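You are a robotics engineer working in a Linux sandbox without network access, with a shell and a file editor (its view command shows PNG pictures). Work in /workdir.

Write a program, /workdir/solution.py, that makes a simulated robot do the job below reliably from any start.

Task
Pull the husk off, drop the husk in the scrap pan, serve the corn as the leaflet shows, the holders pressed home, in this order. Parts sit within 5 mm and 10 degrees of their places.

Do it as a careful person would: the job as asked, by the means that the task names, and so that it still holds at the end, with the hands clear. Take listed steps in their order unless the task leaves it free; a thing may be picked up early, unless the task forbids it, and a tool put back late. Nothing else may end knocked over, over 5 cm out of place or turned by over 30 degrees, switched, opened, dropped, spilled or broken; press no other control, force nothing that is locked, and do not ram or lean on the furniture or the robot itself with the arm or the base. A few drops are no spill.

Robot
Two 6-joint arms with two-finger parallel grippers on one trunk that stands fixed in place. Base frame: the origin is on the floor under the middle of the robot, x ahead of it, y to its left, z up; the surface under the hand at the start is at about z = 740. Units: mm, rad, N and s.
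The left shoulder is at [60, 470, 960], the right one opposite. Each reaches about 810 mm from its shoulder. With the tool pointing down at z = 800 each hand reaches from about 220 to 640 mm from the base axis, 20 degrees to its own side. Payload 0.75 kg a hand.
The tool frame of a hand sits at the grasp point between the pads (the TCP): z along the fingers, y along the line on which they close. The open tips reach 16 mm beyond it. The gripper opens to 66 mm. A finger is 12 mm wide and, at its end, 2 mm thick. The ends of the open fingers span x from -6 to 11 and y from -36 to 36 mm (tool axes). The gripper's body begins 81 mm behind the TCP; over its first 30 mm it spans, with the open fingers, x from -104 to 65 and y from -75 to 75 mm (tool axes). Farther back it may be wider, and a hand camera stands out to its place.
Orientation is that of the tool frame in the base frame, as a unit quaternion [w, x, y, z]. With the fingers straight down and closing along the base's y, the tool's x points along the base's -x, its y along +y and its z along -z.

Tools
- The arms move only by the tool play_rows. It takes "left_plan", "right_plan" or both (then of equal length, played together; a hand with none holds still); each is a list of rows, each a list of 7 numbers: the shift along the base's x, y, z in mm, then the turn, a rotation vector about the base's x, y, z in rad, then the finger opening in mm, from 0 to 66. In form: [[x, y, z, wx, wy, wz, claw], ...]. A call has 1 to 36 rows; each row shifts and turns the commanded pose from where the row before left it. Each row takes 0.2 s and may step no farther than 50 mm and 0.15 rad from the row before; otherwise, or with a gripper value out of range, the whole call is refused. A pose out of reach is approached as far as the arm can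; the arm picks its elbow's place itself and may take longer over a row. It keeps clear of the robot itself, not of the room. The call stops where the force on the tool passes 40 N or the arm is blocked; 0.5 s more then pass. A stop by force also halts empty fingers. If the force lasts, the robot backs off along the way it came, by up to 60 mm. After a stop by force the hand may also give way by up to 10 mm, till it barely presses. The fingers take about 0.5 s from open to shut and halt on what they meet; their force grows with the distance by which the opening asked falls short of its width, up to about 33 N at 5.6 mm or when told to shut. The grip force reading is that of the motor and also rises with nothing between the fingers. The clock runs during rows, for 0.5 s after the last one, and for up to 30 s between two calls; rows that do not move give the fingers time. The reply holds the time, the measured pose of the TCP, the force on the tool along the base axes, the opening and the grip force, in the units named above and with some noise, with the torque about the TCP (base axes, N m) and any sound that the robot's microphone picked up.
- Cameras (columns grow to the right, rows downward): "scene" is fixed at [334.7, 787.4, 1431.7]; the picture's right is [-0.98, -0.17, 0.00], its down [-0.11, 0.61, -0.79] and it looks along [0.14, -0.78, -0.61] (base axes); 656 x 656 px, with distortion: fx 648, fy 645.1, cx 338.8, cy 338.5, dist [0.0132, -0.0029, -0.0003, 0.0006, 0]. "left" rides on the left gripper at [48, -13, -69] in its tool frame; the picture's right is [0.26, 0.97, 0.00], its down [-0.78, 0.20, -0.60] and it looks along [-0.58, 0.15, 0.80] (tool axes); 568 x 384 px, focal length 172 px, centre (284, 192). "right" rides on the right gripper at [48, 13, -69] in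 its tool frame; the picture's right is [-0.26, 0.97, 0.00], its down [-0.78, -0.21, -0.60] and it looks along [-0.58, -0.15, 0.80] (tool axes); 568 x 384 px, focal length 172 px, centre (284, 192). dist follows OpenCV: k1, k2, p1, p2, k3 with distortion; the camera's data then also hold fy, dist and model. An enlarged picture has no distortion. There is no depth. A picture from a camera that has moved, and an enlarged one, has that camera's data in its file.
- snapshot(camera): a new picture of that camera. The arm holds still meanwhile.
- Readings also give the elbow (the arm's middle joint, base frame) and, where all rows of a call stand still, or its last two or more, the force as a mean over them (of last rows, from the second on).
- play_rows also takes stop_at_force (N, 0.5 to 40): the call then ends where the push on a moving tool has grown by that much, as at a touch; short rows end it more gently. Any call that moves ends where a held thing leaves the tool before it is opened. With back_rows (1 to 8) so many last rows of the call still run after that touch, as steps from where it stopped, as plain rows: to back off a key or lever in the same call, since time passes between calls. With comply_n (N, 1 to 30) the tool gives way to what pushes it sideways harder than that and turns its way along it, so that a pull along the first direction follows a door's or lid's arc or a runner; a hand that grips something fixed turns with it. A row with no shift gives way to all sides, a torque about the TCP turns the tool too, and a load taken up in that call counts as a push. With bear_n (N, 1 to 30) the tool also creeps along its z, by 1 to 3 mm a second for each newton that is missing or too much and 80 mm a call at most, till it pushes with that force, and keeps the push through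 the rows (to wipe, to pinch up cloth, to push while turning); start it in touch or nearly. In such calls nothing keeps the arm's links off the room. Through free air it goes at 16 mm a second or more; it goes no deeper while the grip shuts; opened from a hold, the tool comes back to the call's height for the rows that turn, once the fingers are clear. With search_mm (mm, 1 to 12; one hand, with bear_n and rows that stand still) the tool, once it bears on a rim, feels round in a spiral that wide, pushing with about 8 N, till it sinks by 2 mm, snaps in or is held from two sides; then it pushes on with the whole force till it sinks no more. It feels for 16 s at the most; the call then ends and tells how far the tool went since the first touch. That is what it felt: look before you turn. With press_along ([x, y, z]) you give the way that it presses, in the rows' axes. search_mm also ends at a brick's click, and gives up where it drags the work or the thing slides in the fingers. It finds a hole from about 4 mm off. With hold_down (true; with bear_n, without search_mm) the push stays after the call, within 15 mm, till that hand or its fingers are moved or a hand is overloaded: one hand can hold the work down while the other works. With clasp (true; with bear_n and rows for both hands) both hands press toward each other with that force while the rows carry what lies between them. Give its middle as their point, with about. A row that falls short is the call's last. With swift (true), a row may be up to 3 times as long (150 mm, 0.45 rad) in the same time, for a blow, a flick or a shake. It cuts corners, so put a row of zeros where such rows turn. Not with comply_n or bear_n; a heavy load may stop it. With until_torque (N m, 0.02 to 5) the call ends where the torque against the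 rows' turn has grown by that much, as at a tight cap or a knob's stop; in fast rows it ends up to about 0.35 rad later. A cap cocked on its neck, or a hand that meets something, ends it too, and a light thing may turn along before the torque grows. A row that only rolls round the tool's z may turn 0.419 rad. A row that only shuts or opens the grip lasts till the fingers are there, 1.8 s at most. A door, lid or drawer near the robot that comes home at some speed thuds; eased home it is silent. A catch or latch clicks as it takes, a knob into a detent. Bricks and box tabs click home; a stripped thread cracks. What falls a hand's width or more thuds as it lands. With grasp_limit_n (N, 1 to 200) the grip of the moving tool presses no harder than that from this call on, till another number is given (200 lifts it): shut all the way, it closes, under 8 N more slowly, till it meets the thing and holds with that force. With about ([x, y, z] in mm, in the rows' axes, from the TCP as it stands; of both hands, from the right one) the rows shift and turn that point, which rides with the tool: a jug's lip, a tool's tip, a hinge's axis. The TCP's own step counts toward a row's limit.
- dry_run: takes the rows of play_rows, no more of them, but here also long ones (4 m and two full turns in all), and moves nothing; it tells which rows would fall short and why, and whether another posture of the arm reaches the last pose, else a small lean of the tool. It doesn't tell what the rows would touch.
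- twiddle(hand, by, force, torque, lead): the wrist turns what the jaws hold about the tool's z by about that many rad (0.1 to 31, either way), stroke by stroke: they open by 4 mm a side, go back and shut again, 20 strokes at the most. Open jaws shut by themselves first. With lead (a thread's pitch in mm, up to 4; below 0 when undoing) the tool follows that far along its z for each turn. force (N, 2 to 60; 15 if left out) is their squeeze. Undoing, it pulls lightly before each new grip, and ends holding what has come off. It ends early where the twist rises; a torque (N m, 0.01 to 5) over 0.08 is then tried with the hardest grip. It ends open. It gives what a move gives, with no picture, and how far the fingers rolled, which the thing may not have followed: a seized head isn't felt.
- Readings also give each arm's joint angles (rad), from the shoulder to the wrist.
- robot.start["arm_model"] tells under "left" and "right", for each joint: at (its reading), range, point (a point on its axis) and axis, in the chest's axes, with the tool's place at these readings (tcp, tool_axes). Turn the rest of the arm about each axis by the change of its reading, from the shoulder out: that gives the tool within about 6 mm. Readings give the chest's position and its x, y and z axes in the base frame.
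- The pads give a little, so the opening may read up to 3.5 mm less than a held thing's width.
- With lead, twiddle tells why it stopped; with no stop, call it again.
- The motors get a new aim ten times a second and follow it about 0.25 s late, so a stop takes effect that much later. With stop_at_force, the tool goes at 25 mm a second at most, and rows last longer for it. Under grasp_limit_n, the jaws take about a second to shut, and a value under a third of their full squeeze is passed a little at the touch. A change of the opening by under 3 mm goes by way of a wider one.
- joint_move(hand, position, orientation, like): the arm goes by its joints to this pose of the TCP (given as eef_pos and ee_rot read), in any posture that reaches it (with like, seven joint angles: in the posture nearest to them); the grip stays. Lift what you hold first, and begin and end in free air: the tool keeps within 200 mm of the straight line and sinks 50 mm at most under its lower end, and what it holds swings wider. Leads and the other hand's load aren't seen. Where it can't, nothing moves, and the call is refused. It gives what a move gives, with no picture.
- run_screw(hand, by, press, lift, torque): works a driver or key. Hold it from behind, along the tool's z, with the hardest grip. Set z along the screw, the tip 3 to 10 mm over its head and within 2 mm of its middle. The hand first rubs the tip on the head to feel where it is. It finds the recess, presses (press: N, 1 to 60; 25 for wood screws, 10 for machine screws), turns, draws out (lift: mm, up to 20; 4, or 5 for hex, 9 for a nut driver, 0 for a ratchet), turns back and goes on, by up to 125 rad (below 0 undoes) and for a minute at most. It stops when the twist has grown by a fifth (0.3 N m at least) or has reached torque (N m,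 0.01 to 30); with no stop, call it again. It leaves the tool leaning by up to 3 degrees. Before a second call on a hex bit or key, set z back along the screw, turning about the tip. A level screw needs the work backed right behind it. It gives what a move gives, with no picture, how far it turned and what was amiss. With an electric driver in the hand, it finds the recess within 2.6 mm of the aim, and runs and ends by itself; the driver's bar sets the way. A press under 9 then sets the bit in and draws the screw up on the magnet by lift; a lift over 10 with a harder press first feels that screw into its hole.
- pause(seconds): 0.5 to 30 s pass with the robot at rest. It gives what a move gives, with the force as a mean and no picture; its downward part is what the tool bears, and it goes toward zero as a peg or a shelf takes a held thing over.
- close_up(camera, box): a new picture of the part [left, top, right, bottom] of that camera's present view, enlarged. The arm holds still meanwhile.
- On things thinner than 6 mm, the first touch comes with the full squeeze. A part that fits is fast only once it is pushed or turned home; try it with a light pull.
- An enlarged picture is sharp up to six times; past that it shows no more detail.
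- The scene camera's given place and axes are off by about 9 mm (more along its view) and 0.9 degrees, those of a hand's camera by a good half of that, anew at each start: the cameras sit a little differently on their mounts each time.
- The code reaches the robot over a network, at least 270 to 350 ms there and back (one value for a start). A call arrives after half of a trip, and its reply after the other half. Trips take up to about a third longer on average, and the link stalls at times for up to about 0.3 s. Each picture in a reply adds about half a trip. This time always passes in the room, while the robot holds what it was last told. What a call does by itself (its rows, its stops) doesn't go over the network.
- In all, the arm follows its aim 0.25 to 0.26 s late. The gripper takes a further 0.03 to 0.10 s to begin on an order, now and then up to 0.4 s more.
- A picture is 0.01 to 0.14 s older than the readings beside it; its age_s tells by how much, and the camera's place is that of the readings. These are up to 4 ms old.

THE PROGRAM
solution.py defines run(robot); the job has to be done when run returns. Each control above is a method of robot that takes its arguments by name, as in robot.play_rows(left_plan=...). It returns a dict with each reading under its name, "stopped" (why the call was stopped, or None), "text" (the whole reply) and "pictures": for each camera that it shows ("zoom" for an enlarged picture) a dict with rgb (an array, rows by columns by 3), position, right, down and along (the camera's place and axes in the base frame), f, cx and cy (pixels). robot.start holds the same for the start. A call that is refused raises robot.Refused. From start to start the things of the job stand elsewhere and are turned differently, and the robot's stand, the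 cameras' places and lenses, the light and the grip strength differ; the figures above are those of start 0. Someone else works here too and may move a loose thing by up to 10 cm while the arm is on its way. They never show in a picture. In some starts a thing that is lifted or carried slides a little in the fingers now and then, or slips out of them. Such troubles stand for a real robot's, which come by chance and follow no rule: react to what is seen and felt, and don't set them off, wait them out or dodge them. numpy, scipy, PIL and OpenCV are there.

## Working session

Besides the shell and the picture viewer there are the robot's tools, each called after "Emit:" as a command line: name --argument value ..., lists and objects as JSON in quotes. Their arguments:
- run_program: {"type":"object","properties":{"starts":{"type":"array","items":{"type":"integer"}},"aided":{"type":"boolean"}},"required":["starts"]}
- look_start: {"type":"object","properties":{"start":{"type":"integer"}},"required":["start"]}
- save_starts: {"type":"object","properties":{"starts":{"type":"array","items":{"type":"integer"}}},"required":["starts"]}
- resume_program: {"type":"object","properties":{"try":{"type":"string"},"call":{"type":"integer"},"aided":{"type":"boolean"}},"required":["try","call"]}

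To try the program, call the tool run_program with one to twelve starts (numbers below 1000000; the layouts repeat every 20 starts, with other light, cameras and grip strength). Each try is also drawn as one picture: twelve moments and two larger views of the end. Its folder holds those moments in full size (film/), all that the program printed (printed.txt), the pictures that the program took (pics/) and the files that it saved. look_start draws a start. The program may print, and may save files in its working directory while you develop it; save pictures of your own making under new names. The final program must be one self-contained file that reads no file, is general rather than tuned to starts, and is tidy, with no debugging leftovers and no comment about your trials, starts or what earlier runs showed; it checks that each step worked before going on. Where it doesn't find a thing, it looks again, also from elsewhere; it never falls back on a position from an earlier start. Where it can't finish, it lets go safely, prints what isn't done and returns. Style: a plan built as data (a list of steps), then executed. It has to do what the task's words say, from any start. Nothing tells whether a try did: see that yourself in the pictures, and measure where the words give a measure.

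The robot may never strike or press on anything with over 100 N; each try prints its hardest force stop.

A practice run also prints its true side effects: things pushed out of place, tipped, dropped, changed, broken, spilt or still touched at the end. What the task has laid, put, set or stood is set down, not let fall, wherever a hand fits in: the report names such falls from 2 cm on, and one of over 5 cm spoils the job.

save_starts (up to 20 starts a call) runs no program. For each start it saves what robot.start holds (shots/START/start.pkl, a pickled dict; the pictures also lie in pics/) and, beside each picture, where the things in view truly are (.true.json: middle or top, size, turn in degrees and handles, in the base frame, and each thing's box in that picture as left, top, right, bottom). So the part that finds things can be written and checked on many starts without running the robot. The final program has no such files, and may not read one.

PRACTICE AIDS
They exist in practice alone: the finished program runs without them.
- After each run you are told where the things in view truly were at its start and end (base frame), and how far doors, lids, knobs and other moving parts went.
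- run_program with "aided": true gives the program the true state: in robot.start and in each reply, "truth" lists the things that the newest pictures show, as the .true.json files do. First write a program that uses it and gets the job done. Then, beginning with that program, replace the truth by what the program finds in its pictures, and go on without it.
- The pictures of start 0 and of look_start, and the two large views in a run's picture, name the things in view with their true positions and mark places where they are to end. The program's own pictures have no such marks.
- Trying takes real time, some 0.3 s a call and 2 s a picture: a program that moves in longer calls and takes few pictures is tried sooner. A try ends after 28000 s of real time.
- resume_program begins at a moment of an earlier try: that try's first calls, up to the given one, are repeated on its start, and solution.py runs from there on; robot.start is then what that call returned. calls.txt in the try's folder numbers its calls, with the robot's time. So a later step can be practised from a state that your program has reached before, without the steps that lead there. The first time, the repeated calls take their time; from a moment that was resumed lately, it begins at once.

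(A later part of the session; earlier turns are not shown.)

```bash
cd /workdir; cat src/c_view.py src/d_server.py
```

```text
# ---------------------------------------------------------------- pictures

class View:
    """A picture with its camera. The camera's frame has x to the right, y down and z along the view."""

    def __init__(self, picture):
        self.rgb = np.ascontiguousarray(picture["rgb"])
        self.f, self.centre = picture["f"], vec(picture["cx"], picture["cy"])
        self.height, self.breadth = self.rgb.shape[:2]
        if "dist" in picture:
            lens = np.array([[self.f, 0, self.centre[0] - 0.5], [0, picture["fy"], self.centre[1] - 0.5], [0, 0, 1]])
            ideal = lens.copy()
            ideal[1, 1] = self.f
            self.rgb = cv2.undistort(self.rgb, lens, np.array(picture["dist"], float), None, ideal)
        u, _, v = np.linalg.svd(np.stack([picture["right"], picture["down"], picture["along"]], 1))
        self.pose = Pose(picture["position"], u @ v)
        self.image = cv2.GaussianBlur(np.sqrt(self.rgb.astype(np.float32) / 255), (0, 0), 0.7)
        self.arm = self.cargo = None

    def balance(self, gains):
        """Takes out the colour cast; glare stays white."""
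        glare = np.clip((self.image.min(-1, keepdims=True) - 0.85) / 0.12, 0, 1)
        self.image = (self.image * (gains + glare * (1 - gains))).astype(np.float32)

    def coarser(self, times):
        """The same view with pixels so many times as wide."""
        view = copy.copy(self)
        view.image = cv2.resize(self.image, None, fx=1 / times, fy=1 / times, interpolation=cv2.INTER_AREA)
        view.f, view.centre, (view.height, view.breadth) = self.f / times, self.centre / times, view.image.shape[:2]
        return view

    def pixel(self, points):
        """Where points given in the camera's frame are seen."""
        return self.centre + self.f * points[..., :2] / np.maximum(points[..., 2:], 1e-3)

    def project(self, points):
        return self.pixel(self.pose.inner(points))

    def ray(self, pixels):
        flat = (np.asarray(pixels, float) - self.centre) / self.f
        return np.concatenate([flat, np.ones(flat.shape[:-1] + (1,))], -1)

    def on_plane(self, pixels, z):
        """The points at height z that are seen in these pixels."""
        d = self.ray(pixels) @ self.pose.R.T
        return self.pose.p + d * (z - self.pose.p[2]) / np.minimum(d[..., 2:], -1e-3)

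    def shows(self, pixels, margin=2):
        return np.all((pixels > margin) & (pixels < vec(self.breadth, self.height) - margin), -1)

    def sample(self, image, pixels):
        at = (np.clip(pixels, -1e4, 1e4) - 0.5).astype(np.float32).reshape(len(pixels), -1, 2)
        values = cv2.remap(image, at[..., 0], at[..., 1], cv2.INTER_LINEAR, borderMode=cv2.BORDER_REPLICATE)
        return values.reshape(pixels.shape[:-1] + image.shape[2:])


def segment(a, b, count):
    """Edge samples (point, tangent) along a straight edge."""
    a, b = vec(*a), vec(*b)
    t = (np.arange(count)[:, None] + 0.5) / count
    return np.hstack([a + (b - a) * t, np.tile(unit(b - a), (count, 1))])


def circle(centre, radius, count):
    """Edge samples along a circle about the z axis."""
    a = np.arange(count) * 2 * np.pi / count
    return np.hstack([centre + radius * np.stack([np.cos(a), np.sin(a), 0 * a], 1),
                      np.stack([-np.sin(a), np.cos(a), 0 * a], 1)])


def turned_part(*profile):
    """Corner points of a convex round part, from (z, radius) pairs."""
    return np.vstack([circle(vec(0, 0, z), radius, 32)[:, :3] for z, radius in profile])


def silhouette(parts, camera, spacing, wanted=None):
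    """Edge samples round the outline of a solid of convex parts, with the inside against their normals."""
    def flat(points):
        points = camera.inner(points)
        return points[:, :2] / np.maximum(points[:, 2:], 1.0)

    rings = [part[cv2.convexHull(flat(part).astype(np.float32), returnPoints=False)[::-1, 0]] for part in parts]
    edges = []
    for ring in rings[:wanted]:
        steps = np.roll(ring, -1, 0) - ring
        way = np.r_[0, np.cumsum(np.linalg.norm(steps, axis=1))]
        at = np.arange(spacing / 2, way[-1], spacing)
        k = np.searchsorted(way, at) - 1
        points = ring[k] + unit(steps[k]) * (at - way[k])[:, None]
        free = np.ones(len(points), bool)
        for other in (flat(r) for r in rings if r is not ring):
            normals = unit(np.roll(other, -1, 0) - other)[:, ::-1] * [-1, 1]
            free &= (flat(points) @ normals.T - (other * normals).sum(1)).max(1) > 0.002
        edges.append(np.hstack([points, unit(steps[k])])[free])
    return np.vstack(edges)


def find_edges(view, edges, reach, response):
    """Looks across each edge sample (camera's frame) for the best edge within reach (pixels).

    Returns its pixel, the normal and its strength."""
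    at = view.pixel(edges[:, :3])
    along = unit(view.pixel(edges[:, :3] + 0.5 * edges[:, 3:]) - at)
    normal = along[:, ::-1] * [-1, 1]
    span = int(np.ceil(np.max(reach))) + 2
    steps = np.arange(-span, span + 1)
    across = at[:, None] + normal[:, None] * steps[:, None]
    profile = sum(view.sample(view.image, across + along[:, None] * t) for t in (-1.5, 0, 1.5)) / 3
    strength = response(profile) * view.shows(across[:, 1:-1])
    steps, reach = steps[1:-1], reach[:, None]
    peak = np.zeros(strength.shape, bool)
    peak[:, 1:-1] = (strength[:, 1:-1] >= strength[:, :-2]) & (strength[:, 1:-1] > strength[:, 2:])
    score = np.sqrt(np.maximum(strength, 0)) * peak * np.exp(-1.4 * (steps / reach) ** 2) * (np.abs(steps) <= reach)
    row, top = np.arange(len(edges)), np.clip(score.argmax(1), 1, len(steps) - 2)
    a, b, c = (strength[row, top + k] for k in (-1, 0, 1))
    shift = steps[top] + np.clip(0.5 * (a - c) / np.minimum(a - 2 * b + c, -1e-9), -0.5, 0.5)
    return at + normal * shift[:, None], normal, b * (score[row, top] > 0)


def colour_step(colour):
    """A response to edges that have this colour on their inner side."""
    def response(profile):
        c = colour(profile)
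        return c[:, :-2] - c[:, 2:]
    return response


def gauss_newton(residuals, x):
    r = residuals(x)
    J = np.stack([(residuals(x + 1e-4 * e) - r) / 1e-4 for e in np.eye(len(x))], 1)
    return x - np.linalg.lstsq(J, r, rcond=None)[0]


class EdgeFit:
    """Fits a thing to the edges in a picture.

    camera(x) is the camera's pose in the thing's frame; each x is a priori 0 give or take 1. Each feature is a
    pair: edges(camera) gives the samples that can be seen, and response rates the edges found across them.
    reaches are the search widths in mm, round by round. score counts the samples found, share is their part."""

    def __init__(self, view, camera, x, features, reaches, faint=0.015, noise=1.0):
        self.x = np.array(x, float)
        for mm in reaches:
            eye, found = camera(self.x), []
            for edges, response in features:
                samples = edges(eye)
                seen = np.hstack([eye.inner(samples[:, :3]), samples[:, 3:] @ eye.R])
                use = (seen[:, 2] > 15) & view.shows(view.pixel(seen[:, :3]), 3)
                if use.any():
                    reach = np.clip(mm * view.f / seen[use, 2], 2, 60)
                    found.append((samples[use, :3], reach, *find_edges(view, seen[use], reach, response)))
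            if sum(len(f[0]) for f in found) < 6:
                self.share = self.score = 0.0
                return
            self.points, reach, self.at, self.normal, strength = map(np.concatenate, zip(*found))
            trust = np.clip((strength - faint) / (3.3 * faint), 0, 1)
            for _ in range(3):
                weight = np.sqrt(trust) / (1 + (self.misses(view, camera(self.x)) / (0.3 * reach)) ** 2) / noise
                self.x = gauss_newton(lambda x: np.r_[weight * self.misses(view, camera(x)), x], self.x)
            miss = np.abs(self.misses(view, camera(self.x))) / reach
            self.good = (trust > 0.3) & (miss < 0.5)
            self.score = (trust * np.exp(-4 * miss ** 2)).sum()
            self.share = self.score / len(miss)

    def misses(self, view, eye):
        return ((view.pixel(eye.inner(self.points)) - self.at) * self.normal).sum(1)


def best(fits):
    return max(fits, key=lambda fit: fit.score, default=None)


# ---------------------------------------------------------------- the fingers in their own camera

TIP_Z, TIP_X = 16.0, (-2.4, 7.9)
GAP_PER_WIDTH = 1.037
FINGER_SECTIONS = np.array([(-58, -24, 29, 30), (-40, -22, 29, 28), (-32, -19, 17.5, 24), (TIP_Z, *TIP_X, 1.8)])


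def finger_edges(width):
    edges = []
    for s in (-1, 1):
        y = s * width / 2 * GAP_PER_WIDTH
        back, front = vec(TIP_X[0], y, TIP_Z), vec(TIP_X[1], y + s * 1.74, TIP_Z)
        edges += [segment(back, (TIP_X[1], y, TIP_Z), 8),
                  segment(front, front + 22 * vec(0.199, s * 0.444, -1), 14),
                  segment(back, back + 22 * vec(-0.346, s * 0.094, -1), 14)]
    return np.vstack(edges)


def behind_fingers(view, points, grow=1.0):
    """Tells which points (camera's frame) the camera's own fingers hide."""
    eye, points = view.arm.mount.p, view.arm.mount.outer(points)
    z = np.r_[np.arange(-57, TIP_Z, 1.5), TIP_Z + grow]
    t = (z - eye[2]) / np.maximum(points[:, 2:] - eye[2], 1e-3)
    x, y = (eye[k] + t * (points[:, k, None] - eye[k]) for k in (0, 1))
    back, front, thick = (np.interp(z, FINGER_SECTIONS[:, 0], FINGER_SECTIONS[:, k]) for k in (1, 2, 3))
    y = np.abs(y) - view.width / 2 * GAP_PER_WIDTH
    return np.any((t > 0) & (t < 1.03) & (x > back - grow) & (x < front + grow) & (y > -grow) & (y < thick + grow), 1)


def unhidden(view, edges):
    """Wraps edges(camera) so that it leaves out what the fingers hide."""
    def visible(eye):
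        samples = edges(eye)
        return samples[~behind_fingers(view, eye.inner(samples[:, :3]))]
    return visible


def finger_mask(view):
    """Pixels in which the fingers, and what they hold, hide the table."""
    rows, columns = np.indices((view.height // 4, view.breadth // 4))
    rays = view.ray(4 * np.stack([columns, rows], -1).reshape(-1, 2) + 2)
    hidden = behind_fingers(view, 500 * rays).reshape(rows.shape).astype(np.uint8)
    hidden = cv2.resize(hidden, (view.breadth, view.height), interpolation=cv2.INTER_NEAREST)
    if view.cargo is not None:
        cv2.fillConvexPoly(hidden, cv2.convexHull(np.clip(view.project(view.cargo), -5000, 5000).astype(np.int32)), 1)
    return hidden > 0


def calibrate_mount(view):
    """Finds where the camera sits from its picture of the open fingers before the server."""
    given, edges = view.arm.mount, finger_edges(view.width)
    spread = vec(8, 8, 10, 0.004, 0.004, 0.008)
    blue = cv2.GaussianBlur(view.image[..., 2], (0, 0), 2.5)
    slope = np.hypot(cv2.Sobel(blue, -1, 1, 0), cv2.Sobel(blue, -1, 0, 1)) * (cv2.erode(blue, np.ones((11, 11))) < 0.6)
    grid = np.stack(np.meshgrid(*[np.arange(-n, n + 1, 1.5) for n in (18, 15, 27)]), -1).reshape(-1, 3)
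    pixels = view.pixel(given.inner(edges[None, :, :3] - grid[:, None]))
    scores = np.sqrt(view.sample(slope, pixels) * view.shows(pixels)).mean(1)

    def response(profile):
        b = profile[..., 2]
        return np.abs(b[:, 2:] - b[:, :-2]) * (np.minimum(b[:, 2:], b[:, :-2]) < 0.65)

    fit = best(EdgeFit(view, lambda x: given.nudged(x * spread), np.r_[grid[i], 0, 0, 0] / spread,
                       [(lambda eye: edges, response)], (3, 1.5, 0.7, 0.5), 0.03) for i in np.argsort(-scores)[:4])
    return given.nudged(fit.x * spread) if fit.score > 0.6 * len(edges) else None


# ---------------------------------------------------------------- the server
# Its frame lies on the table under its middle; x points to the ring and y along the grooves.

GROOVES = -127.0 + 65 * np.arange(4)
GROOVE_TOP, GROOVE_FLOOR, GROOVE_END = 22.35, 10.8, 85.1      # half widths and half length
PLATE_Z, LIP_Z, RIB_Z = 8.2, 13.0, 18.0
PLATE_X, PLATE_Y, RIBS_END = 162.0, 91.7, 103.4
RING_X, RING_IN, RING_OUT, RING_Z = 134.2, 23.7, 27.8, 15.3


def server_edges():
    tops = np.r_[-PLATE_X, (GROOVES[:, None] + [-GROOVE_TOP, GROOVE_TOP]).ravel(), RIBS_END]
    at_lip = np.interp(LIP_Z, [PLATE_Z, RIB_Z], [GROOVE_FLOOR, GROOVE_TOP])
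    edges = [segment((x, -83, RIB_Z), (x, 83, RIB_Z), 24) for x in tops]
    edges += [circle(vec(RING_X, 0, RING_Z), radius, 24) for radius in (RING_IN, RING_OUT)]
    for s in (-1, 1):
        end, side = s * GROOVE_END, s * PLATE_Y
        for x in GROOVES:
            edges += [segment((x + s * GROOVE_FLOOR, -81, PLATE_Z), (x + s * GROOVE_FLOOR, 81, PLATE_Z), 24),
                      segment((x - GROOVE_FLOOR, end, LIP_Z), (x + GROOVE_FLOOR, end, LIP_Z), 5)]
            edges += [segment((x + t * GROOVE_TOP, end, RIB_Z), (x + t * at_lip, end, LIP_Z), 2) for t in (-1, 1)]
        edges += [segment((a + 1, end, RIB_Z), (b - 1, end, RIB_Z), 5) for a, b in tops.reshape(-1, 2)]
        edges += [segment((6 - PLATE_X, side, LIP_Z), (RIBS_END - 2, side, LIP_Z), 40),
                  segment((14 - PLATE_X, side, 0.5), (PLATE_X - 32, side, 0.5), 40),
                  segment((RIBS_END + 3, side, PLATE_Z), (PLATE_X - 32, side, PLATE_Z), 5),
                  segment((PLATE_X, s * 30, PLATE_Z), (PLATE_X, s * 60, PLATE_Z), 6)]
    return np.vstack(edges)


SERVER_EDGES = server_edges()


def server_height(x, y):
    off_groove = np.abs(x - GROOVES[np.clip(np.round((x - GROOVES[0]) / 65), 0, 3).astype(int)])
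    plate = (np.abs(x) < PLATE_X) & (np.abs(y) < PLATE_Y)
    ribbed = plate & (x < RIBS_END)
    ribs = np.interp(off_groove, [GROOVE_FLOOR, GROOVE_TOP], [PLATE_Z, RIB_Z])
    height = np.where(ribbed, np.where(np.abs(y) < GROOVE_END, ribs, LIP_Z), plate * PLATE_Z)
    r = np.hypot(x - RING_X, y)
    return np.where((r > RING_IN) & (r < RING_OUT), RING_Z, height)


def visible_server_edges(eye):
    points = SERVER_EDGES[:, :3]
    sight = points[:, None] + unit(eye.p - points)[:, None] * np.arange(1.5, 30, 1.5)[:, None]
    return SERVER_EDGES[np.all(sight[..., 2] > server_height(sight[..., 0], sight[..., 1]) - 0.01, 1)]


def blueness(c):
    return (c[..., 2] - c[..., 0]) / (c.sum(-1) + 0.3)


def server_response(profile):
    """Colour steps with the server's blue on one side, and no finger on the other."""
    wide = np.pad(profile, ((0, 0), (1, 1), (0, 0)), "edge")
    blue = blueness(wide)
    finger = (wide.mean(-1) < 0.5) & (np.abs(blue) < 0.035)
    fitting = (np.maximum(blue[:, :-4], blue[:, 4:]) > 0.02) & ~finger[:, :-4] & ~finger[:, 4:]
    return np.linalg.norm(profile[:, 2:] - profile[:, :-2], axis=-1) * fitting


def server_outline(view):
    """Rays (camera's frame) to where the server's blue borders on the table."""
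    blue = blueness(view.image)
    mask = cv2.morphologyEx(((blue > 0) & ~finger_mask(view)).astype(np.uint8), cv2.MORPH_OPEN, np.ones((3, 3)))
    rows, columns = np.indices(mask.shape)
    ground = view.on_plane(np.stack([columns, rows], -1) + 0.5, TABLE + 10)
    mask &= (np.abs(ground[..., 0] - 450) < 270) & (np.abs(ground[..., 1]) < 450)
    labels = cv2.connectedComponents(mask)[1]
    deep_blue = np.bincount(labels.ravel(), ((blue > 0.05) * mask).ravel())
    mask = (deep_blue > max(60, 0.2 * deep_blue.max()))[labels].astype(np.uint8)
    wood = cv2.dilate((blue < -0.055).astype(np.uint8), np.ones((7, 7)))
    border = (mask - cv2.erode(mask, np.ones((3, 3)))) & wood
    return view.ray(np.argwhere(border)[::2, ::-1] + 0.5), ground[mask > 0]


def match_outline(rays, camera, x):
    """Adjusts x until the rays from camera(x) meet the server's outline."""
    def residuals(x):
        eye = camera(x)
        d = rays @ eye.R.T
        points = eye.p + d * ((PLATE_Z - eye.p[2]) / np.minimum(d[:, 2], -0.05))[:, None]
        radius = np.where(points[:, 0] > 0, 30, 5)
        out = np.abs(points[:, :2]) - [PLATE_X, PLATE_Y] + radius[:, None]
        return np.r_[(np.linalg.norm(np.maximum(out, 0), axis=1) + np.minimum(out.max(1), 0) - radius) / 3, 3 * x]

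    for scale in (6, 2, 1):
        x = least_squares(residuals, x, loss="cauchy", f_scale=scale, max_nfev=30).x
    return x


def planar(x, y, yaw):
    return Pose(vec(x, y, TABLE), rot_z(yaw))


def seek_server(view, guess=None, doubt=1.0):
    """Finds the server in a picture whose camera's pose is in some doubt. Returns the fit, or None."""
    rays, ground = server_outline(view)
    if len(rays) < 40:
        return None
    if guess is None:
        hull = cv2.convexHull(ground[:, :2].astype(np.float32))
        (x, y), (a, b), angle = cv2.minAreaRect(hull)
        yaw = (angle + (0 if a > b else 90) + 90) % 180 - 90
        guess = planar(x, y, yaw * DEG)
    spread = np.r_[40, 40, 0.2, doubt * vec(10, 10, 10, 0.05, 0.05, 0.05)]

    def camera(x):
        x = x * spread
        return (guess * Pose(vec(x[0], x[1], 0), rot_z(x[2]))).inverse() * view.pose.nudged(x[3:])

    x = match_outline(rays, camera, np.zeros(9))
    trials = [x + vec(dx, 0, 0, 0, 0, dz, 0, 0, 0) / spread for dx in (0, -7, 7) for dz in (0, -6 * doubt, 6 * doubt)]
    features = [(unhidden(view, visible_server_edges), server_response)]
    rough = best(EdgeFit(view, camera, x, features, (5, 3, 2)) for x in trials)
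    fit = EdgeFit(view, camera, rough.x, features, (2, 1.2))
    fit.server = guess * Pose(vec(*(fit.x * spread)[:2], 0), rot_z(fit.x[2] * spread[2]))
    return fit if fit.share > 0.4 and fit.score > 100 else None


def adjust_arms(sightings, server):
    """The joint offsets, mount errors and server's pose that agree with all (view, fit) sightings of it.

    Also returns by how many pixels each sighting is missed."""
    arms = list(dict.fromkeys(view.arm for view, _ in sightings))
    spread = np.r_[vec(1.2, 1.2, 1.2, 2.5, 2.5, 2.5) * DEG, 0.7, 0.7, 0.7, 0.003, 0.003, 0.005]

    def unpack(x):
        return (server * Pose(vec(50 * x[0], 50 * x[1], 0), rot_z(0.2 * x[2])),
                {arm: x[3 + 12 * i:15 + 12 * i] * spread for i, arm in enumerate(arms)})

    def misses(x):
        place, errors = unpack(x)
        for view, fit in sightings:
            arm, error = view.arm, errors[view.arm]
            camera = place.inverse() * forward(arm.side, view.reading + error[:6]) * arm.mount.nudged(error[6:])
            yield fit.misses(view, camera)[fit.good]

    x = np.zeros(3 + 12 * len(arms))
    for _ in range(5):
        x = gauss_newton(lambda x: np.concatenate([3 * x, *misses(x)]), x)
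    return *unpack(x), np.array([np.sqrt(np.mean(miss ** 2)) for miss in misses(x)])
```

```bash
cd /workdir; cat src/e_things.py src/f_scene.py src/g_grips.py src/m_survey.py
```

```text
# ---------------------------------------------------------------- round things
# Each has its axis along the z of its frame.

def along(point, axis):
    """A frame at a point with its z along an axis; its x is level."""
    z = unit(axis)
    x = unit(np.cross(UP, z)) if abs(z[2]) < 0.999 else unit(np.cross([0, 1, 0], z))
    return Pose(point, np.stack([x, np.cross(z, x), z], 1))


def greenness(c):
    return np.minimum(c[..., 1] - c[..., 0], 1.5 * (c[..., 1] - c[..., 2])) / (c.sum(-1) + 0.3)


def holder_green(c):
    return 1.5 * np.clip(greenness(c), -0.02, 0.14)


def leaf_green(c):
    return 3.5 * np.clip(greenness(c), -0.06, 0.03)


def corn_yellow(c):
    red = np.maximum(c[..., 0] - c[..., 1], 0)
    return 2.5 * np.clip((c[..., 1] - c[..., 2] - 1.7 * red) / (c.sum(-1) + 0.3), -0.03, 0.09)


def china_white(c):
    return 0.3 * (c[..., 1] + c[..., 2])


def tin_grey(c):
    blue = blueness(c)
    return 1.5 * np.where(blue < 0.05, np.clip(blue, -0.12, 0), -0.12)


class Kind:
    """A kind of round thing.

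    It has a mass, a colour that sets it off, and convex parts as they look. rest is the height of its axis when it
    lies, and rough tells how far its outline may stray from the parts (mm)."""

    def __init__(self, name, mass, colour, rest, rough, *parts):
        self.name, self.mass, self.colour, self.rest, self.rough = name, mass, colour, rest, rough
        self.parts = [turned_part(*profile) for profile in parts]
        self.points = np.vstack(self.parts)
        self.radius = self.points[:, 0].max()
        self.ends = vec(self.points[:, 2].min(), self.points[:, 2].max())


# A holder's frame lies under its collar, and z points along the handle, away from the spike.
# The husk has the frame of the cob in it, and z points to its tip. The other frames lie in the middle.
SPIKE, HANDLE = 20.0, 40.0
COB_RADIUS, COB_END, COB_AXIS_Z = 22.0, 75.0, 30.5
CROCK_HALF = 18.0

HOLDER = Kind("holder", 0.0, holder_green, 10, 2.2, [(0, 10.9), (0.8, 11.25), (3, 11.25), (5, 8.3)],
              [(5, 8.1), (35, 8.1), (39, 7), (HANDLE, 6)])
COB = Kind("cob", 0.2, corn_yellow, COB_RADIUS, 5,
           [(s * z, r) for s in (-1, 1) for z, r in ((76.5, 17), (75, 20.5), (71, 23.2), (62, 24.2), (20, 24.2))])
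HUSK = Kind("husk", 0.04, leaf_green, 26, 5, [(-36, 28), (20, 28), (80, 28), (108, 23), (122, 15), (132, 7)])
CROCK = Kind("crock", 0.08, china_white, 22, 0.8, [(-CROCK_HALF, 22), (CROCK_HALF, 22)])

# Doubt about a pose: mm along its own x, y and z, and rad about its x and y.
STANDING, LYING = vec(7, 7, 0.4, 0.005, 0.005), vec(6, 0.5, 10, 0.01, 0.08)
IN_THE_AIR, IN_OWN_HAND = vec(5, 5, 5, 0.06, 0.06), vec(2, 2, 2, 0.06, 0.06)


def fit_pose(view, guess, doubt, feature, reaches):
    def pose(x):
        return guess * Pose(np.zeros(3), np.eye(3)).nudged(np.r_[x * doubt, 0])

    fit = EdgeFit(view, lambda x: pose(x).inverse() * view.pose, np.zeros(5), [feature], reaches)
    fit.pose, fit.quality = pose(fit.x), fit.share
    return fit


def fit_round(view, kind, guess, doubt):
    """Fits a round thing near a guessed pose. The fit's quality is low unless all sides that show are matched."""
    def outline(eye):
        return silhouette(kind.parts, eye, max(0.5, 1.5 * np.linalg.norm(eye.p) / view.f))

    view = view.coarser(max(1, kind.rough / 2 * view.f / np.linalg.norm(guess.p - view.pose.p)))
    reaches = np.geomspace(7 + kind.rough, kind.rough, 4)[[0, 1, 2, 3, 3]]
    fit = fit_pose(view, guess, doubt, (unhidden(view, outline), colour_step(kind.colour)), reaches)
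    if fit.score:
        eye = fit.pose.inverse() * view.pose
        fit.quality = min(fit.share, fit.score / (0.6 * len(outline(eye))))
        if abs(unit(eye.p)[2]) < 0.9:
            ends = np.abs(fit.points[:, 2] - kind.ends.mean()) > 0.46 * np.ptp(kind.ends)
            fit.quality = min(fit.quality, 0.2 + fit.good[ends].sum() / (ends.sum() + 2))
    return fit


def fit_held(view, kind, guess):
    """Fits a thing in the camera's own hand. Of a holder, the collar and the handle's end stand clear."""
    def ends(eye):
        edges = silhouette(HOLDER.parts, eye, 0.4)
        beside_spike = np.abs(np.cross(unit(eye.p * [1, 1, 0]), edges[:, :3])[:, 2]) > 3
        return edges[(edges[:, 2] < 4.5) & beside_spike | (edges[:, 2] > HANDLE - 2.5)]

    def response(profile):
        green = np.pad(greenness(profile), ((0, 0), (2, 2)), "edge")
        return np.linalg.norm(profile[:, 2:] - profile[:, :-2], axis=-1) * (green[:, :-6] - green[:, 6:] > 0.03)

    if kind is not HOLDER:
        return fit_round(view, kind, guess, IN_OWN_HAND)
    return fit_pose(view, guess, IN_OWN_HAND * [1, 1, 1, 0.5, 0.5], (ends, response), (5, 3, 2, 1.2, 0.7, 0.6))


def box_distance(points, half, radius=0.0):
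    """Signed distance to a box round the origin, with these half sizes and rounded edges."""
    out = np.abs(points) - half + radius
    return np.linalg.norm(np.maximum(out, 0), axis=-1) + np.minimum(out.max(-1), 0) - radius


def patches(view, colour, near, reach, half, radius, yaws=(0,), count=8):
    """Level frames round a point in which a rounded box stands out in a colour, with its contrast, best first."""
    step = max(1.5, min(half) / 14)
    size = int((np.hypot(*half) + 12) / step)
    span = step * np.arange(-int(reach / step) - size, int(reach / step) + size + 1)
    ground = near + np.stack([*np.meshgrid(span, span), np.zeros((len(span),) * 2)], -1)
    pixels = view.project(ground)
    seen = (view.shows(pixels) & (view.sample(finger_mask(view).astype(np.uint8), pixels) == 0)).astype(np.float32)
    value = colour(view.sample(view.image, pixels)).astype(np.float32) * seen
    stencil = (ground - near)[len(span) // 2 - size:, len(span) // 2 - size:][:2 * size + 1, :2 * size + 1]
    contrasts = []
    for yaw in yaws:
        depth = box_distance((stencil @ rot_z(yaw))[..., :2], half, radius)
        bands = [(band / band.sum()).astype(np.float32) for band in (abs(depth + 9) < 8, abs(depth - 6.5) < 4.5)]
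        (inner, outer), shares = ([cv2.filter2D(image, -1, band) for band in bands] for image in (value, seen))
        shown = np.clip(np.minimum(*shares), 0, 1)
        contrasts.append((inner / np.maximum(shares[0], 0.1) - outer / np.maximum(shares[1], 0.1))
                         * np.sqrt(shown) * (shown > 0.35))
    contrast = np.max(contrasts, 0) * (np.linalg.norm(ground - near, axis=-1) < reach)
    found = []
    while len(found) < count and contrast.max() > 0.015:
        top = np.unravel_index(contrast.argmax(), contrast.shape)
        frame = Pose(ground[top], rot_z(yaws[np.argmax([c[top] for c in contrasts])]))
        found.append((frame, contrast[top]))
        contrast[box_distance(frame.inner(ground)[..., :2], half, radius) < 0.5 * min(half)] = 0
    return found


def find_lying(view, kind, near, reach, count):
    """Fits of things of this kind whose axes lie level round a point."""
    half, fits = vec(np.ptp(kind.ends) / 2, kind.radius), []
    for frame, _ in patches(view, kind.colour, near, reach, half, 8, np.arange(0, 180, 6) * DEG, count):
        guesses = [along(frame.p - kind.ends.mean() * axis, axis) for axis in (frame.R[:, 0], -frame.R[:, 0])]
        fits.append(best(fit_round(view, kind, guess, LYING) for guess in guesses))
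    return fits


def find_standing(view, kind, near, reach, count):
    """Fits of things of this kind that stand round a point."""
    middle = kind.ends.mean() * UP
    found = patches(view, kind.colour, near + middle, reach, vec(1, 1) * kind.radius, kind.radius, count=count)
    return [fit_round(view, kind, along(frame.p - middle, UP), STANDING) for frame, _ in found]


PAN_HALF = vec(137.5, 62.5, 50)


def find_pan(view, near):
    """The pan's frame on the table, with x along it toward the left; or None."""
    rim = vec(*near[:2], TABLE + PAN_HALF[2])
    for frame, contrast in patches(view, tin_grey, rim, 200, PAN_HALF[:2], 15, np.arange(44, 137, 2) * DEG, 1):
        if contrast > 0.045:
            return frame.shifted(-PAN_HALF[2] * UP)
    return None


def leaves_in_pan(view, pan):
    """The part of the pan's floor that leaves are seen to cover."""
    x, y = np.meshgrid(np.arange(-120, 121, 3), np.arange(-45, 46, 3))
    pixels = view.project(pan.outer(np.stack([x, y, 0 * x + 35], -1)))
    seen = view.shows(pixels) & (view.sample(finger_mask(view).astype(np.uint8), pixels) == 0)
    return np.mean(seen & (greenness(view.sample(view.image, pixels)) > 0.004))


def find_hole(view, guess, outward):
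    """The ray (base frame) to the dark dot in a cob's end face near a guessed point, or None."""
    face, step = along(guess, outward), 0.25
    u, v = np.meshgrid(np.arange(-16, 16, step), np.arange(-34, 34, step))
    pixels = view.project(face.outer(np.stack([u, v, 0 * u], -1)))
    image = cv2.GaussianBlur(view.sample(view.image, pixels), (0, 0), 0.5 / step)
    corn = (2 * image[..., 0] - image[..., 2]) * view.shows(pixels)
    ring = np.sort([np.roll(corn, np.round(p[:2] / step).astype(int), (0, 1)) for p in circle(0, 4.5, 12)], 0)[2]
    contrast = (ring - corn) / (ring + 0.1) * view.shows(pixels, 8) * (np.abs(u) < 11) * (np.abs(v) < 29)
    top = np.unravel_index(contrast.argmax(), u.shape)
    if contrast[top] < 0.2:
        return None
    dark = np.clip(0.7 * ring[top] + 0.3 * corn[top] - corn, 0, 0.3 * (ring[top] - corn[top]))
    dark *= np.hypot(u - u[top], v - v[top]) < 4
    return unit(face.outer(vec((dark * u).sum(), (dark * v).sum(), 0) / dark.sum()) - view.pose.p)


def cob_shift(before, after, hole, outward):
    """How far outward a cob has moved between two pictures, by the kernels on top of its end; or None."""
    step, face = 0.3, along(hole, outward)

    def kernels(view, lengths, arc):
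        length, angle = np.meshgrid(np.arange(*lengths, step), np.arange(-arc, arc, step) / COB_RADIUS)
        points = np.stack([COB_RADIUS * np.sin(angle), COB_RADIUS * np.cos(angle), length], -1)
        image = view.sample(view.image, view.project(face.outer(points)))
        return cv2.GaussianBlur(image, (0, 0), 0.4 / step) - cv2.GaussianBlur(image, (0, 0), 4 / step)

    match = cv2.matchTemplate(kernels(after, (-27, 14), 15), kernels(before, (-15, 2), 11), cv2.TM_CCOEFF_NORMED)
    _, likeness, _, (column, _) = cv2.minMaxLoc(match)
    log("likeness %.2f" % likeness, round(column * step - 12, 1))
    return column * step - 12 if likeness > 0.45 else None


# ---------------------------------------------------------------- what stands where

BOARD_TOP, BLOCK_TOP, PAN_FLOOR = TABLE + 12, TABLE + 36, TABLE + 4
BOARD_HALF, BLOCK_HALF = vec(150, 137, 12), vec(45, 90, 36)
ROOM = 8.0      # mm that the hands like to keep from what they pass


class Thing:
    """A round thing. placed tells that it has come to its place."""

    def __init__(self, kind, pose):
        self.kind, self.pose, self.placed = kind, pose, False

    @property
    def axis(self):
        return self.pose.R[:, 2]

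    @property
    def upright(self):
        return self.axis[2] > 0.9

    def distance(self, points):
        x, y, z = np.moveaxis(self.pose.inner(points), -1, 0)
        half = vec(self.kind.radius, np.ptp(self.kind.ends) / 2)
        return box_distance(np.stack([np.hypot(x, y), z - self.kind.ends.mean()], -1), half)

    def surroundings(self):
        """The corners of a box round it, with some room."""
        return self.pose.outer([(x, y, z) for x in (-1, 1) for y in (-1, 1) for z in self.kind.ends + [-9, 9]]
                               * vec(self.kind.radius + 9, self.kind.radius + 9, 1))


def hand_points(width):
    """Points all over the side of the hand that faces the work, in the tool's frame."""
    points = []
    for z in np.r_[np.arange(-58, TIP_Z, 4.5), TIP_Z]:
        back, front, thick = (np.interp(z, FINGER_SECTIONS[:, 0], FINGER_SECTIONS[:, k]) for k in (1, 2, 3))
        points += [(x, s * (width / 2 * GAP_PER_WIDTH + t), z)
                   for x in np.linspace(back, front, 3) for t in (0, thick) for s in (-1, 1)]
    for a, b, half in (((-25, -81), (25, -81), 75), ((-25, -81), (-102, -96), 25), ((-102, -96), (-111, -117), 25),
                       ((-111, -117), (-45, -210), 35), ((40, -70), (65, -78), 35), ((65, -78), (45, -210), 35)):
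        points += [(x, y, z) for x, z in np.linspace(a, b, 8) for y in np.linspace(-half, half, half // 6)]
    return np.array(points)


class Scene:
    """What is known of the table: the frames of the dishes and boards, and the things that no hand holds."""

    def __init__(self):
        self.server = self.server_found = self.pan = self.board = self.block = None
        self.things = []
        self.served = []    # the cobs in their grooves
        self.lost = []      # things that are not where they were

    def loose(self, kind):
        return [thing for thing in self.things if thing.kind is kind and not thing.placed]

    def groove(self, number):
        return along(self.server.outer([GROOVES[number], 0, COB_AXIS_Z]), self.server.R[:, 1])

    def ring(self):
        return along(self.server.outer([RING_X, 0, PLATE_Z + CROCK_HALF]), UP)

    def move_server(self, pose):
        for thing in self.things:
            if thing.placed:
                thing.pose = pose * self.server.inverse() * thing.pose
        self.server = pose

    def support(self, point):
        """The height of what lies under a point."""
        for frame, half, top in ((self.server, (PLATE_X, PLATE_Y), TABLE + PLATE_Z), (self.pan, PAN_HALF, PAN_FLOOR),
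                                 (self.block, BLOCK_HALF, BLOCK_TOP), (self.board, BOARD_HALF, BOARD_TOP)):
            if frame and np.all(np.abs(frame.inner(point)[:2]) < half[:2]):
                return top
        return TABLE

    def distances(self, points, but=()):
        """How near these points come to each thing, dish and board."""
        x, y, z = self.server.inner(points).T
        found = [z, np.maximum(np.maximum(np.abs(x) - PLATE_X, np.abs(y) - PLATE_Y), z - server_height(x, y))]
        found += [box_distance(frame.inner(points), half) for frame, half in
                  ((self.pan, PAN_HALF), (self.block, BLOCK_HALF), (self.board, BOARD_HALF)) if frame]
        found += [thing.distance(points) for thing in self.things if thing not in but]
        return np.array([d.min() for d in found])

    def squeeze(self, arm, poses, width, but=(), cargo=np.zeros((0, 3))):
        """How tight it is for a hand in these poses: 0 with room to spare, infinite if it can't be there."""
        if any(arm.solve(pose) is None for pose in poses):
            return np.inf
        points = np.vstack([hand_points(width), cargo])
        gaps = self.distances(np.vstack([pose.outer(points) for pose in poses]), but)
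        return np.inf if gaps.min() < -0.5 else (np.maximum(ROOM - gaps, 0) ** 2).sum()

    def unhidden(self, view, edges, frame, things):
        """Wraps edges(camera) of something in a frame so that it leaves out what these things hide."""
        def visible(eye):
            samples = edges(eye)
            points = frame.outer(samples[:, :3])
            sight = points[:, None] + unit(view.pose.p - points)[:, None] * np.arange(0, 100, 4)[:, None]
            return samples[np.all([np.ones(len(points), bool)] + [t.distance(sight).min(1) > 2 for t in things], 0)]
        return visible


def roomiest(options, squeeze):
    """The option with the least squeeze, earlier ones being favoured; None if none will do."""
    costs = [squeeze(option) + 0.7 * rank for rank, option in enumerate(options)]
    return options[np.argmin(costs)] if costs and min(costs) < np.inf else None


# ---------------------------------------------------------------- grips

PAD_X = 2.7       # the middle of the fingertips along the tool's x
OPENING = {HOLDER: 32, COB: 62, HUSK: 66, CROCK: 62}
LET_GO = {HOLDER: 26, COB: 54, HUSK: 62, CROCK: 52}
GRIPPED = {HOLDER: (9, 21), COB: (37, 48), HUSK: (45, 57), CROCK: (38, 47)}


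def in_hand(angle, at, depth):
    """The pose in the tool's frame of a round thing that is gripped at its own z = at, so deep beyond the TCP.

    Its -z makes this angle (degrees) with the fingers, toward the camera's side."""
    R = rot_y(angle * DEG + np.pi)
    return Pose(vec(PAD_X, 0, depth) - at * R[:, 2], R)


def aim(held, place, wrist):
    """The tool pose that has a held round thing in a place, with the wrist off to this side of its axis."""
    def frame(z, side):
        x = unit(side - (side @ z) * z)
        return np.stack([x, np.cross(z, x), z], 1)

    R = frame(place.R[:, 2], wrist) @ frame(held.R[:, 2], -UP).T
    return Pose(place.p - R @ held.p, R)


class Grip:
    """A way to take a thing: its pose in the hand, the wrist's side, and how far back and up the hand starts."""

    def __init__(self, held, wrist, back=0, up=0):
        self.held, self.wrist, self.back, self.up = held, wrist, back, up

    def pose(self, place, away=0.0):
        """The tool's pose; away runs from 0 in the grip to 1 where the hand starts."""
        pose = aim(self.held, place, self.wrist)
        return pose.shifted(away * (self.up * UP - self.back * pose.R[:, 2]))


def banked(place, angles=(0, 14, -14, 27, -27)):
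    """Sides for the wrist above a lying thing."""
    return [np.cos(a * DEG) * UP + np.sin(a * DEG) * place.R[:, 0] for a in angles]


def lying_grips(place, angles, at, depth=7, back=0, up=60):
    return [Grip(in_hand(angle, at, depth), wrist, back, up) for wrist in banked(place) for angle in angles]


def standing_grips(held, heading, spread, back, up, step=10):
    """Grips with the fingers pointing about this heading, give or take the spread (degrees)."""
    turns = sorted(range(-spread, spread + 1, step), key=abs)
    return [Grip(held, -level(heading + a * DEG), back, up) for a in turns]


# ---------------------------------------------------------------- getting ready

WOOD = vec(1.135, 1, 0.815)      # the table's hue in a balanced picture


def viewpoint(arm, target, heading, lean, roll, distance):
    """A pose that has the target in the free part of the hand's picture; angles in degrees, as for the right hand."""
    m = INWARD[arm.side]
    R = tool_axes(m * heading * DEG, lean * DEG) @ rot_z(m * roll * DEG)
    sight = R @ arm.mount.R @ unit(vec(0, -0.35, 1))
    return arm.raised(Pose(target - distance * sight - R @ arm.mount.p, R))


def first_sight(rig, arm, server):
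    """Looks over the middle of the table until the server is seen."""
    spots = [vec(440, y, TABLE) for y in (0, -90, 90, 0)]
    for target, distance in zip(([server.p] if server else []) + spots, (300, 300, 330, 330, 380)):
        rig.go(arm, viewpoint(arm, target, 90, 35, 0, distance))
        fit = seek_server(rig.look(arm))
        if fit:
            return fit.server
    raise Trouble("the server was not found")


def find_mount(rig, arm, server):
    for shift in (-45, -20, -70):
        above = server.outer([shift, -10 * INWARD[arm.side], 120])
        rig.go(arm, arm.raised(Pose(above, tool_axes(INWARD[arm.side] * 90 * DEG, 35 * DEG))))
        mount = calibrate_mount(rig.look(arm, (194, 100, 374, 222)))
        if mount:
            return mount
    raise Trouble(f"the {arm.side} camera does not see its fingers")


def white_balance(views, server):
    """The gains that give the wood round the server the same hue for every camera."""
    points = np.array([(x, y, 0) for x in range(-150, 200, 4) for y in range(-130, 131, 4)])
    points = server.outer(points[box_distance(points[:, :2], vec(PLATE_X, PLATE_Y)) > 12])
    colours = np.vstack([view.sample(view.image, view.project(points))[view.shows(view.project(points))]
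                         for view in views])
    wood = colours[(blueness(colours) < -0.045) & (colours.max(1) < 0.98) & (colours.min(1) > 0.3)]
    return WOOD / np.median(wood / wood[:, 1:2], 0)


def calibrate(rig):
    """Measures the joint offsets and camera mounts of both arms against the server, and returns its pose."""
    server, sightings = None, []
    for arm in rig.arms:
        server = first_sight(rig, arm, server)
        arm.mount = find_mount(rig, arm, server)
        for angles in ((90, 30, -10, 260), (110, 55, -60, 270), (-30, 40, 90, 270), (30, 40, 0, 270)):
            rig.go(arm, viewpoint(arm, server.p, *angles))
            view = rig.look(arm)
            fit = seek_server(view, server)
            if fit:
                sightings.append((view, fit))
        rig.park(arm)
    while all(sum(view.arm is arm for view, _ in sightings) >= 3 for arm in rig.arms):
        server, errors, misses = adjust_arms(sightings, server)
        log("calibration", misses.max().round(2), min(round(float(f.share), 2) for _, f in sightings), len(misses))
        if misses.max() < 1.3:
            for arm in rig.arms:
                arm.offset, arm.mount = errors[arm][:6], arm.mount.nudged(errors[arm][6:])
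                arm.gains = arm.gains * white_balance([view for view, _ in sightings if view.arm is arm], server)
            return server
        del sightings[misses.argmax()]
    raise Trouble("the views of the server do not agree")
```

```bash
cd /workdir; cat src/n_handle.py src/p_husk.py
```

```text
# ---------------------------------------------------------------- looking things up

LOOKOUTS = [("right", 450, -290), ("left", 440, 290), ("right", 430, -70), ("left", 430, 70),
            ("right", 380, -380), ("left", 380, 390), ("right", 540, -200), ("left", 540, 200)]


def lookouts(rig, near):
    """Yields pictures of the table from one place after another, those near a point first."""
    for side, x, y in sorted(LOOKOUTS, key=lambda spot: np.hypot(spot[1] - near[0], spot[2] - near[1])):
        arm = getattr(rig, side)
        rig.go(arm, viewpoint(arm, vec(x, y, TABLE + 35), 90, 12, 0, 370))
        yield rig.look(arm), vec(x, y, 0)


def new_things(scene, kind, fits, least):
    """Things for the good fits that do not belong to anything known, best first."""
    found = []
    for fit in sorted(fits, key=lambda fit: -fit.quality):
        thing = Thing(kind, fit.pose)
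        core = fit.pose.outer(np.outer(kind.ends.mean() + np.ptp(kind.ends) * vec(-0.3, 0, 0.3), UP))
        if fit.quality > least and all(other.distance(core).min() > 0 for other in scene.things + found):
            found.append(thing)
    return found


def row_frame(things, heading):
    """The frame on the table under the middle of things in rows; its x lies along them, near this heading."""
    points = np.array([thing.pose.p for thing in things]) * [1, 1, 0]
    middle = points.mean(0)
    lengthwise = heading_of(np.linalg.svd(points - middle)[2][0])
    return planar(*middle[:2], heading + wrap(2 * (lengthwise - heading)) / 2)


def survey_right(rig, scene):
    """Finds the pan, and the holders in their block."""
    for view, spot in lookouts(rig, vec(450, -400)):
        scene.pan = scene.pan or find_pan(view, spot + [50, 0, 0])
        fits = find_standing(view, HOLDER, spot + BLOCK_TOP * UP, 220, 8)
        holders = new_things(scene, HOLDER, fits, 0.25)
        log("holders", [round(f.quality, 2) for f in fits], scene.pan and scene.pan.p)
        if scene.pan and len(holders) == 8:
            block = row_frame(holders, 90 * DEG) * Pose(np.zeros(3), rot_z(-90 * DEG))
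            if all(np.all(np.abs(block.inner(h.pose.p)[:2]) < BLOCK_HALF[:2] - 10) for h in holders):
                scene.block = block
                scene.things += holders
                return
    raise Trouble("the pan and the eight holders were not found")


def survey_left(rig, scene):
    """Finds the husk, the bare cobs and their board."""
    for view, spot in lookouts(rig, vec(440, 400)):
        known = list(scene.things)
        for kind, count in ((HUSK, 1), (COB, 3)):
            fits = find_lying(view, kind, spot + (BOARD_TOP + kind.rest) * UP, 220, count + 3)
            log(kind.name, [round(f.quality, 2) for f in fits])
            scene.things += new_things(scene, kind, fits, 0.3)[:count]
        if len(scene.things) == len(known) + 4:
            row = row_frame(scene.loose(COB), 0)
            scene.board = row.shifted(row.R @ vec(-39, 48, 0))
            return
        scene.things = known
    raise Trouble("the husk and the three bare cobs were not found")


def see(rig, scene, arm, thing):
    """Looks at a thing from close by and puts its pose right. Returns whether it was seen."""
    kind, resting = thing.kind, thing in scene.things
    doubt = IN_THE_AIR if not resting else STANDING if thing.upright else LYING
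    if doubt is LYING:
        middle = thing.pose.p
        thing.pose = along(vec(*middle[:2], scene.support(middle) + kind.rest), thing.axis * [1, 1, 0])
    view = rig.look(arm)
    fits = [fit_round(view, kind, thing.pose, doubt)]
    if resting and fits[0].quality < 0.6:
        fits += (find_standing if thing.upright else find_lying)(view, kind, thing.pose.p, 120, 4)
    others = copy.copy(scene)
    others.things = [other for other in scene.things if other is not thing and other.kind is kind]
    found = new_things(others, kind, fits, 0.42)
    log("see", kind.name, view.name[:4], [round(f.quality, 2) for f in fits[:3]], found and (found[0].pose.p - thing.pose.p).round(1))
    if found:
        axis = found[0].axis * (np.sign(found[0].axis @ thing.axis) if kind is COB else 1)
        thing.pose = along(found[0].pose.p, axis)
    return bool(found)


def see_held(rig, arm, view=None):
    """Looks how a thing sits in the fingers."""
    thing = arm.thing
    thing.pose = arm.pose * arm.held
    view = view or rig.look_closely(arm, thing.surroundings())
    fit = fit_held(view, thing.kind, arm.pose * arm.held)
    if fit.quality < 0.6:
        pads = Pose(vec(PAD_X, 0, 7), np.eye(3))
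        slips = [pads * Pose(vec(x, 0, z), rot_y(a * DEG)) * pads.inverse() * arm.held
                 for x in (0, -7, 7) for z in (0, 5) for a in (0, -18, 18)]
        fit = best(fit_held(view, thing.kind, arm.pose * held) for held in slips)
    log("held", thing.kind.name, view.name[:4], round(fit.quality, 2), (arm.pose.inverse() * fit.pose).p - arm.held.p)
    if fit.quality > 0.4:
        thing.pose, arm.held = fit.pose, arm.pose.inverse() * fit.pose


def see_server(rig, scene, view):
    """Puts the server's pose right as this picture shows it. Returns whether it was seen about where it stood."""
    known, spread = scene.server, vec(5, 5, 0.02, 1.5, 0.004, 0.004)
    things = scene.things + [arm.thing for arm in rig.arms if arm.thing]

    def pose(x):
        x = x * spread
        return known.nudged(vec(x[0], x[1], x[3], x[4], x[5], x[2]))

    edges = scene.unhidden(view, unhidden(view, visible_server_edges), known, things)
    fit = EdgeFit(view, lambda x: pose(x).inverse() * view.pose, np.zeros(6), [(edges, server_response)], (7, 4, 2, 1.2))
    across = np.abs(fit.points[:, 1]) > GROOVE_END - 1 if fit.score else []
    log("server", view.name[:4], round(fit.share, 2), round(fit.score), fit.score and round(fit.good[across].mean(), 2), fit.x * spread * [1, 1, 57, 1, 57, 57])
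    if fit.share < 0.3 or fit.score < 25 or fit.good[across].sum() < 0.35 * np.sum(across) - 1:
        return False
    seen = pose(fit.x)
    under = view.on_plane(view.project(seen.outer(fit.points[fit.good].mean(0))), TABLE + 13)
    yaw = heading_of(seen.R[:, 0])
    scene.move_server(planar(*(under - rot_z(yaw) @ fit.points[fit.good].mean(0))[:2], yaw))
    return True


# ---------------------------------------------------------------- taking and leaving

def choose_grip(scene, arm, thing, grips, place=None):
    place = place or thing.pose
    return roomiest(grips, lambda grip: scene.squeeze(arm, [grip.pose(place, away) for away in (0, 0.5, 1)],
                                                      OPENING[thing.kind], [thing]))


def approach(rig, scene, arm, thing, grips, alone=True, spying=None):
    """Brings the open hand round a thing, by sight.

    grips(pose) lists the ways to take it, the best first. The hand looks from where it starts, or else from where
    one of the spying grips would start."""
    def choose(options):
        grip = choose_grip(scene, arm, thing, options(thing.pose))
        if grip is None:
            raise Trouble(f"the {arm.side} hand cannot get at the {thing.kind.name}")
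        return grip

    arm.claw = OPENING[thing.kind]
    for _ in range(4):
        grip, expected = choose(spying or grips), thing.pose
        rig.go(arm, grip.pose(expected, 1), alone)
        if not see(rig, scene, arm, thing):
            mislay(scene, thing)
            raise Trouble(f"the {thing.kind.name} is not where it was")
        if np.linalg.norm(thing.pose.p - expected.p) < 14 and thing.axis @ expected.R[:, 2] > 0.98:
            break
    if spying:
        grip = choose(grips)
        rig.go(arm, grip.pose(thing.pose, 1), alone)
    rig.move(arm, grip.pose(thing.pose, 0.7), grip.pose(thing.pose), speed=55)
    rig.settle(arm, grip.pose(thing.pose))


def shut_on(rig, scene, arm, thing, kind=None):
    """Shuts the fingers on a thing that lies between them."""
    narrow, wide = GRIPPED[kind or thing.kind]
    width = rig.grip(arm, 0)
    log("shut", arm.side, thing.kind.name, width)
    if not narrow < width < wide:
        rig.grip(arm, OPENING[thing.kind])
        raise Trouble(f"the {arm.side} hand missed the {thing.kind.name}")
    seen = arm.pose.inverse() * thing.pose
    arm.thing, arm.held = thing, along(seen.p * [1, 0, 1], seen.R[:, 2] * [1, 0, 1])
    if thing in scene.things:
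        scene.things.remove(thing)


def take(rig, scene, arm, thing, grips, spying=None):
    approach(rig, scene, arm, thing, grips, spying=spying)
    shut_on(rig, scene, arm, thing)


def let_go(rig, scene, arm, back=0, up=0):
    """Opens the hand and draws it away, back along its fingers and up."""
    thing, arm.bound = arm.thing, False
    arm.thing = None
    if thing is not rig.other(arm).thing:
        thing.pose = along((arm.pose * arm.held).p, (arm.pose * arm.held).R[:, 2])
        scene.things.append(thing)
    rig.grip(arm, LET_GO[thing.kind])
    rig.move(arm, arm.pose.shifted(up * UP - back * arm.pose.R[:, 2]), speed=90, free=False)
    return thing


def mislay(scene, thing):
    if thing in scene.things:
        scene.things.remove(thing)
        scene.lost.append(thing)


def check_hold(arm):
    if arm.width < GRIPPED[arm.thing.kind][0]:
        raise Trouble(f"the {arm.thing.kind.name} slipped out of the {arm.side} hand")


def hand_over(rig, scene, giver, place, wrist, grips):
    """One hand holds its thing out in a place, and the other takes it."""
    taker, thing = rig.other(giver), giver.thing
    rig.go(giver, aim(giver.held, place, wrist))
    check_hold(giver)
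    thing.pose = giver.pose * giver.held
    approach(rig, scene, taker, thing, grips, alone=False)
    shut_on(rig, scene, taker, thing)
    giver.bound = True
    let_go(rig, scene, giver, back=50)
    check_hold(taker)


def choose_setting(scene, arm, kind, grips, place):
    """The grip with which a hand can best set a thing down in a place, and how tight that is."""
    def squeeze(grip):
        return scene.squeeze(arm, [grip.pose(place).shifted(up * UP) for up in (0, 15, 30)], LET_GO[kind])

    grip = roomiest(grips, squeeze)
    return grip, squeeze(grip) if grip else np.inf


def carry(rig, scene, arm, pose):
    """Lifts what the hand holds and takes it to a pose, as low over the table as it can go."""
    start, cargo = arm.pose, arm.held.outer(arm.thing.kind.points)
    for rise in range(24, 80, 12):
        first = start.shifted(rise * UP)
        last = pose.shifted(max(first.p[2] - pose.p[2], 0) * UP)
        way = [first.towards(last, t) for t in np.linspace(0, 1, 30)]
        if scene.squeeze(arm, way, arm.width, cargo=cargo) < 10:
            rig.give_way(arm, pose)
            rig.move(arm, first, last, pose, speed=130)
            break
    else:
        rig.go(arm, pose)
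    check_hold(arm)


def set_down(rig, scene, arm, grip, place):
    """Lowers what the hand holds into a place from just above it."""
    pose = aim(arm.held, place, grip.wrist)
    hover = pose.shifted((arm.pose.p[2] - pose.p[2]) * UP).towards(pose, 0.3)
    rig.move(arm, hover, speed=40)
    rig.settle(arm, hover, within=0.7)
    rig.move(arm, pose.shifted(-1.5 * UP), speed=30, free=False)
    check_hold(arm)
    log("set down", (arm.pose * arm.held).p - place.p, arm.force)
    return (arm.pose * arm.held).p[2] - place.p[2]


# ---------------------------------------------------------------- the husk

BARE_END, PULL = -55, 135      # where the cob is held, along its axis, and how far the husk is drawn


def husk_grips(place):
    return lying_grips(place, (60, 52), 55)


def end_grips(at):
    """Grips from the side of the husk's mouth."""
    return lambda place: lying_grips(place, (228, 222, 217), at, back=45, up=10)


def bring_within_reach(rig, scene, husk):
    """The left hand draws the husk along the board until the right one can get at the bare end."""
    for mm in range(0, 140, 10):
        place = husk.pose.shifted(-mm * husk.axis)
        if all(choose_grip(scene, rig.right, husk, end_grips(at)(place), place) for at in (BARE_END, BARE_END + 12)):
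            if mm:
                rig.move(rig.left, rig.left.pose.shifted(-mm * husk.axis), speed=40, free=False)
            husk.pose = rig.left.pose * rig.left.held
            return
    raise Trouble("the right hand cannot reach the bare end of the cob")


def pull_husk(rig, scene):
    left, right = rig.arms
    husk = find(rig, scene, HUSK)
    take(rig, scene, left, husk, husk_grips)
    left.bound = True
    bring_within_reach(rig, scene, husk)
    approach(rig, scene, right, husk, end_grips(BARE_END), alone=False)
    cob = Thing(COB, husk.pose)
    shut_on(rig, scene, right, cob)
    right.bound = True
    rig.move(left, left.pose.shifted(PULL * husk.axis + 2 * UP), speed=45, free=False)
    check_hold(left)
    check_hold(right)
    drawn = ((left.pose * left.held).p - (right.pose * right.held).p) @ husk.axis
    log("drawn", drawn)
    if drawn < PULL - 18:
        raise Trouble("the husk did not come off")
    left.bound = False
    rig.move(right, right.pose.shifted(-4 * UP), speed=25, free=False)
    let_go(rig, scene, right, back=45, up=15)


def see_pan(rig, scene, view):
    """Puts the pan's place right, from this picture or else from others. Returns how far it has moved."""
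    known = scene.pan
    for view in itertools.chain([view], (view for view, _ in lookouts(rig, known.p))):
        pan = find_pan(view, known.p)
        if pan:
            scene.pan = pan
            log("pan", pan.p - known.p, round(leaves_in_pan(view, pan), 2))
            return np.linalg.norm(pan.p - known.p)
    raise Trouble("the pan was not found")


def husk_in_pan(rig, scene):
    rig.go(rig.right, viewpoint(rig.right, scene.pan.p + 30 * UP, 90, 20, 0, 300))
    view = rig.look(rig.right)
    see_pan(rig, scene, view)
    return leaves_in_pan(view, scene.pan) > 0.09


def drop_husk(rig, scene):
    left, right = rig.arms
    if not left.thing and not right.thing:
        if husk_in_pan(rig, scene):
            return
        husk = find(rig, scene, HUSK)
        direct = choose_grip(scene, right, husk, end_grips(-10)(husk.pose))
        take(rig, scene, *((right, husk, end_grips(-10)) if direct else (left, husk, husk_grips)))
    if left.thing:
        hand_over(rig, scene, left, along(vec(380, 100, 850), level(85 * DEG)), UP, end_grips(-10))

    def in_pan():
        return aim(right.held, along(scene.pan.outer([-62, 0, 44]), scene.pan.R[:, 0]), UP)

    for _ in range(2):
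        rig.go(right, in_pan().shifted(vec(-75, 0, 115)))
        check_hold(right)
        if see_pan(rig, scene, rig.look(right)) < 25:
            break
    rig.go(right, in_pan().shifted(90 * UP))
    rig.move(right, in_pan(), speed=80)
    scene.things.remove(let_go(rig, scene, right, up=110))
    if not husk_in_pan(rig, scene):
        raise Trouble("the husk is not seen in the pan")
```

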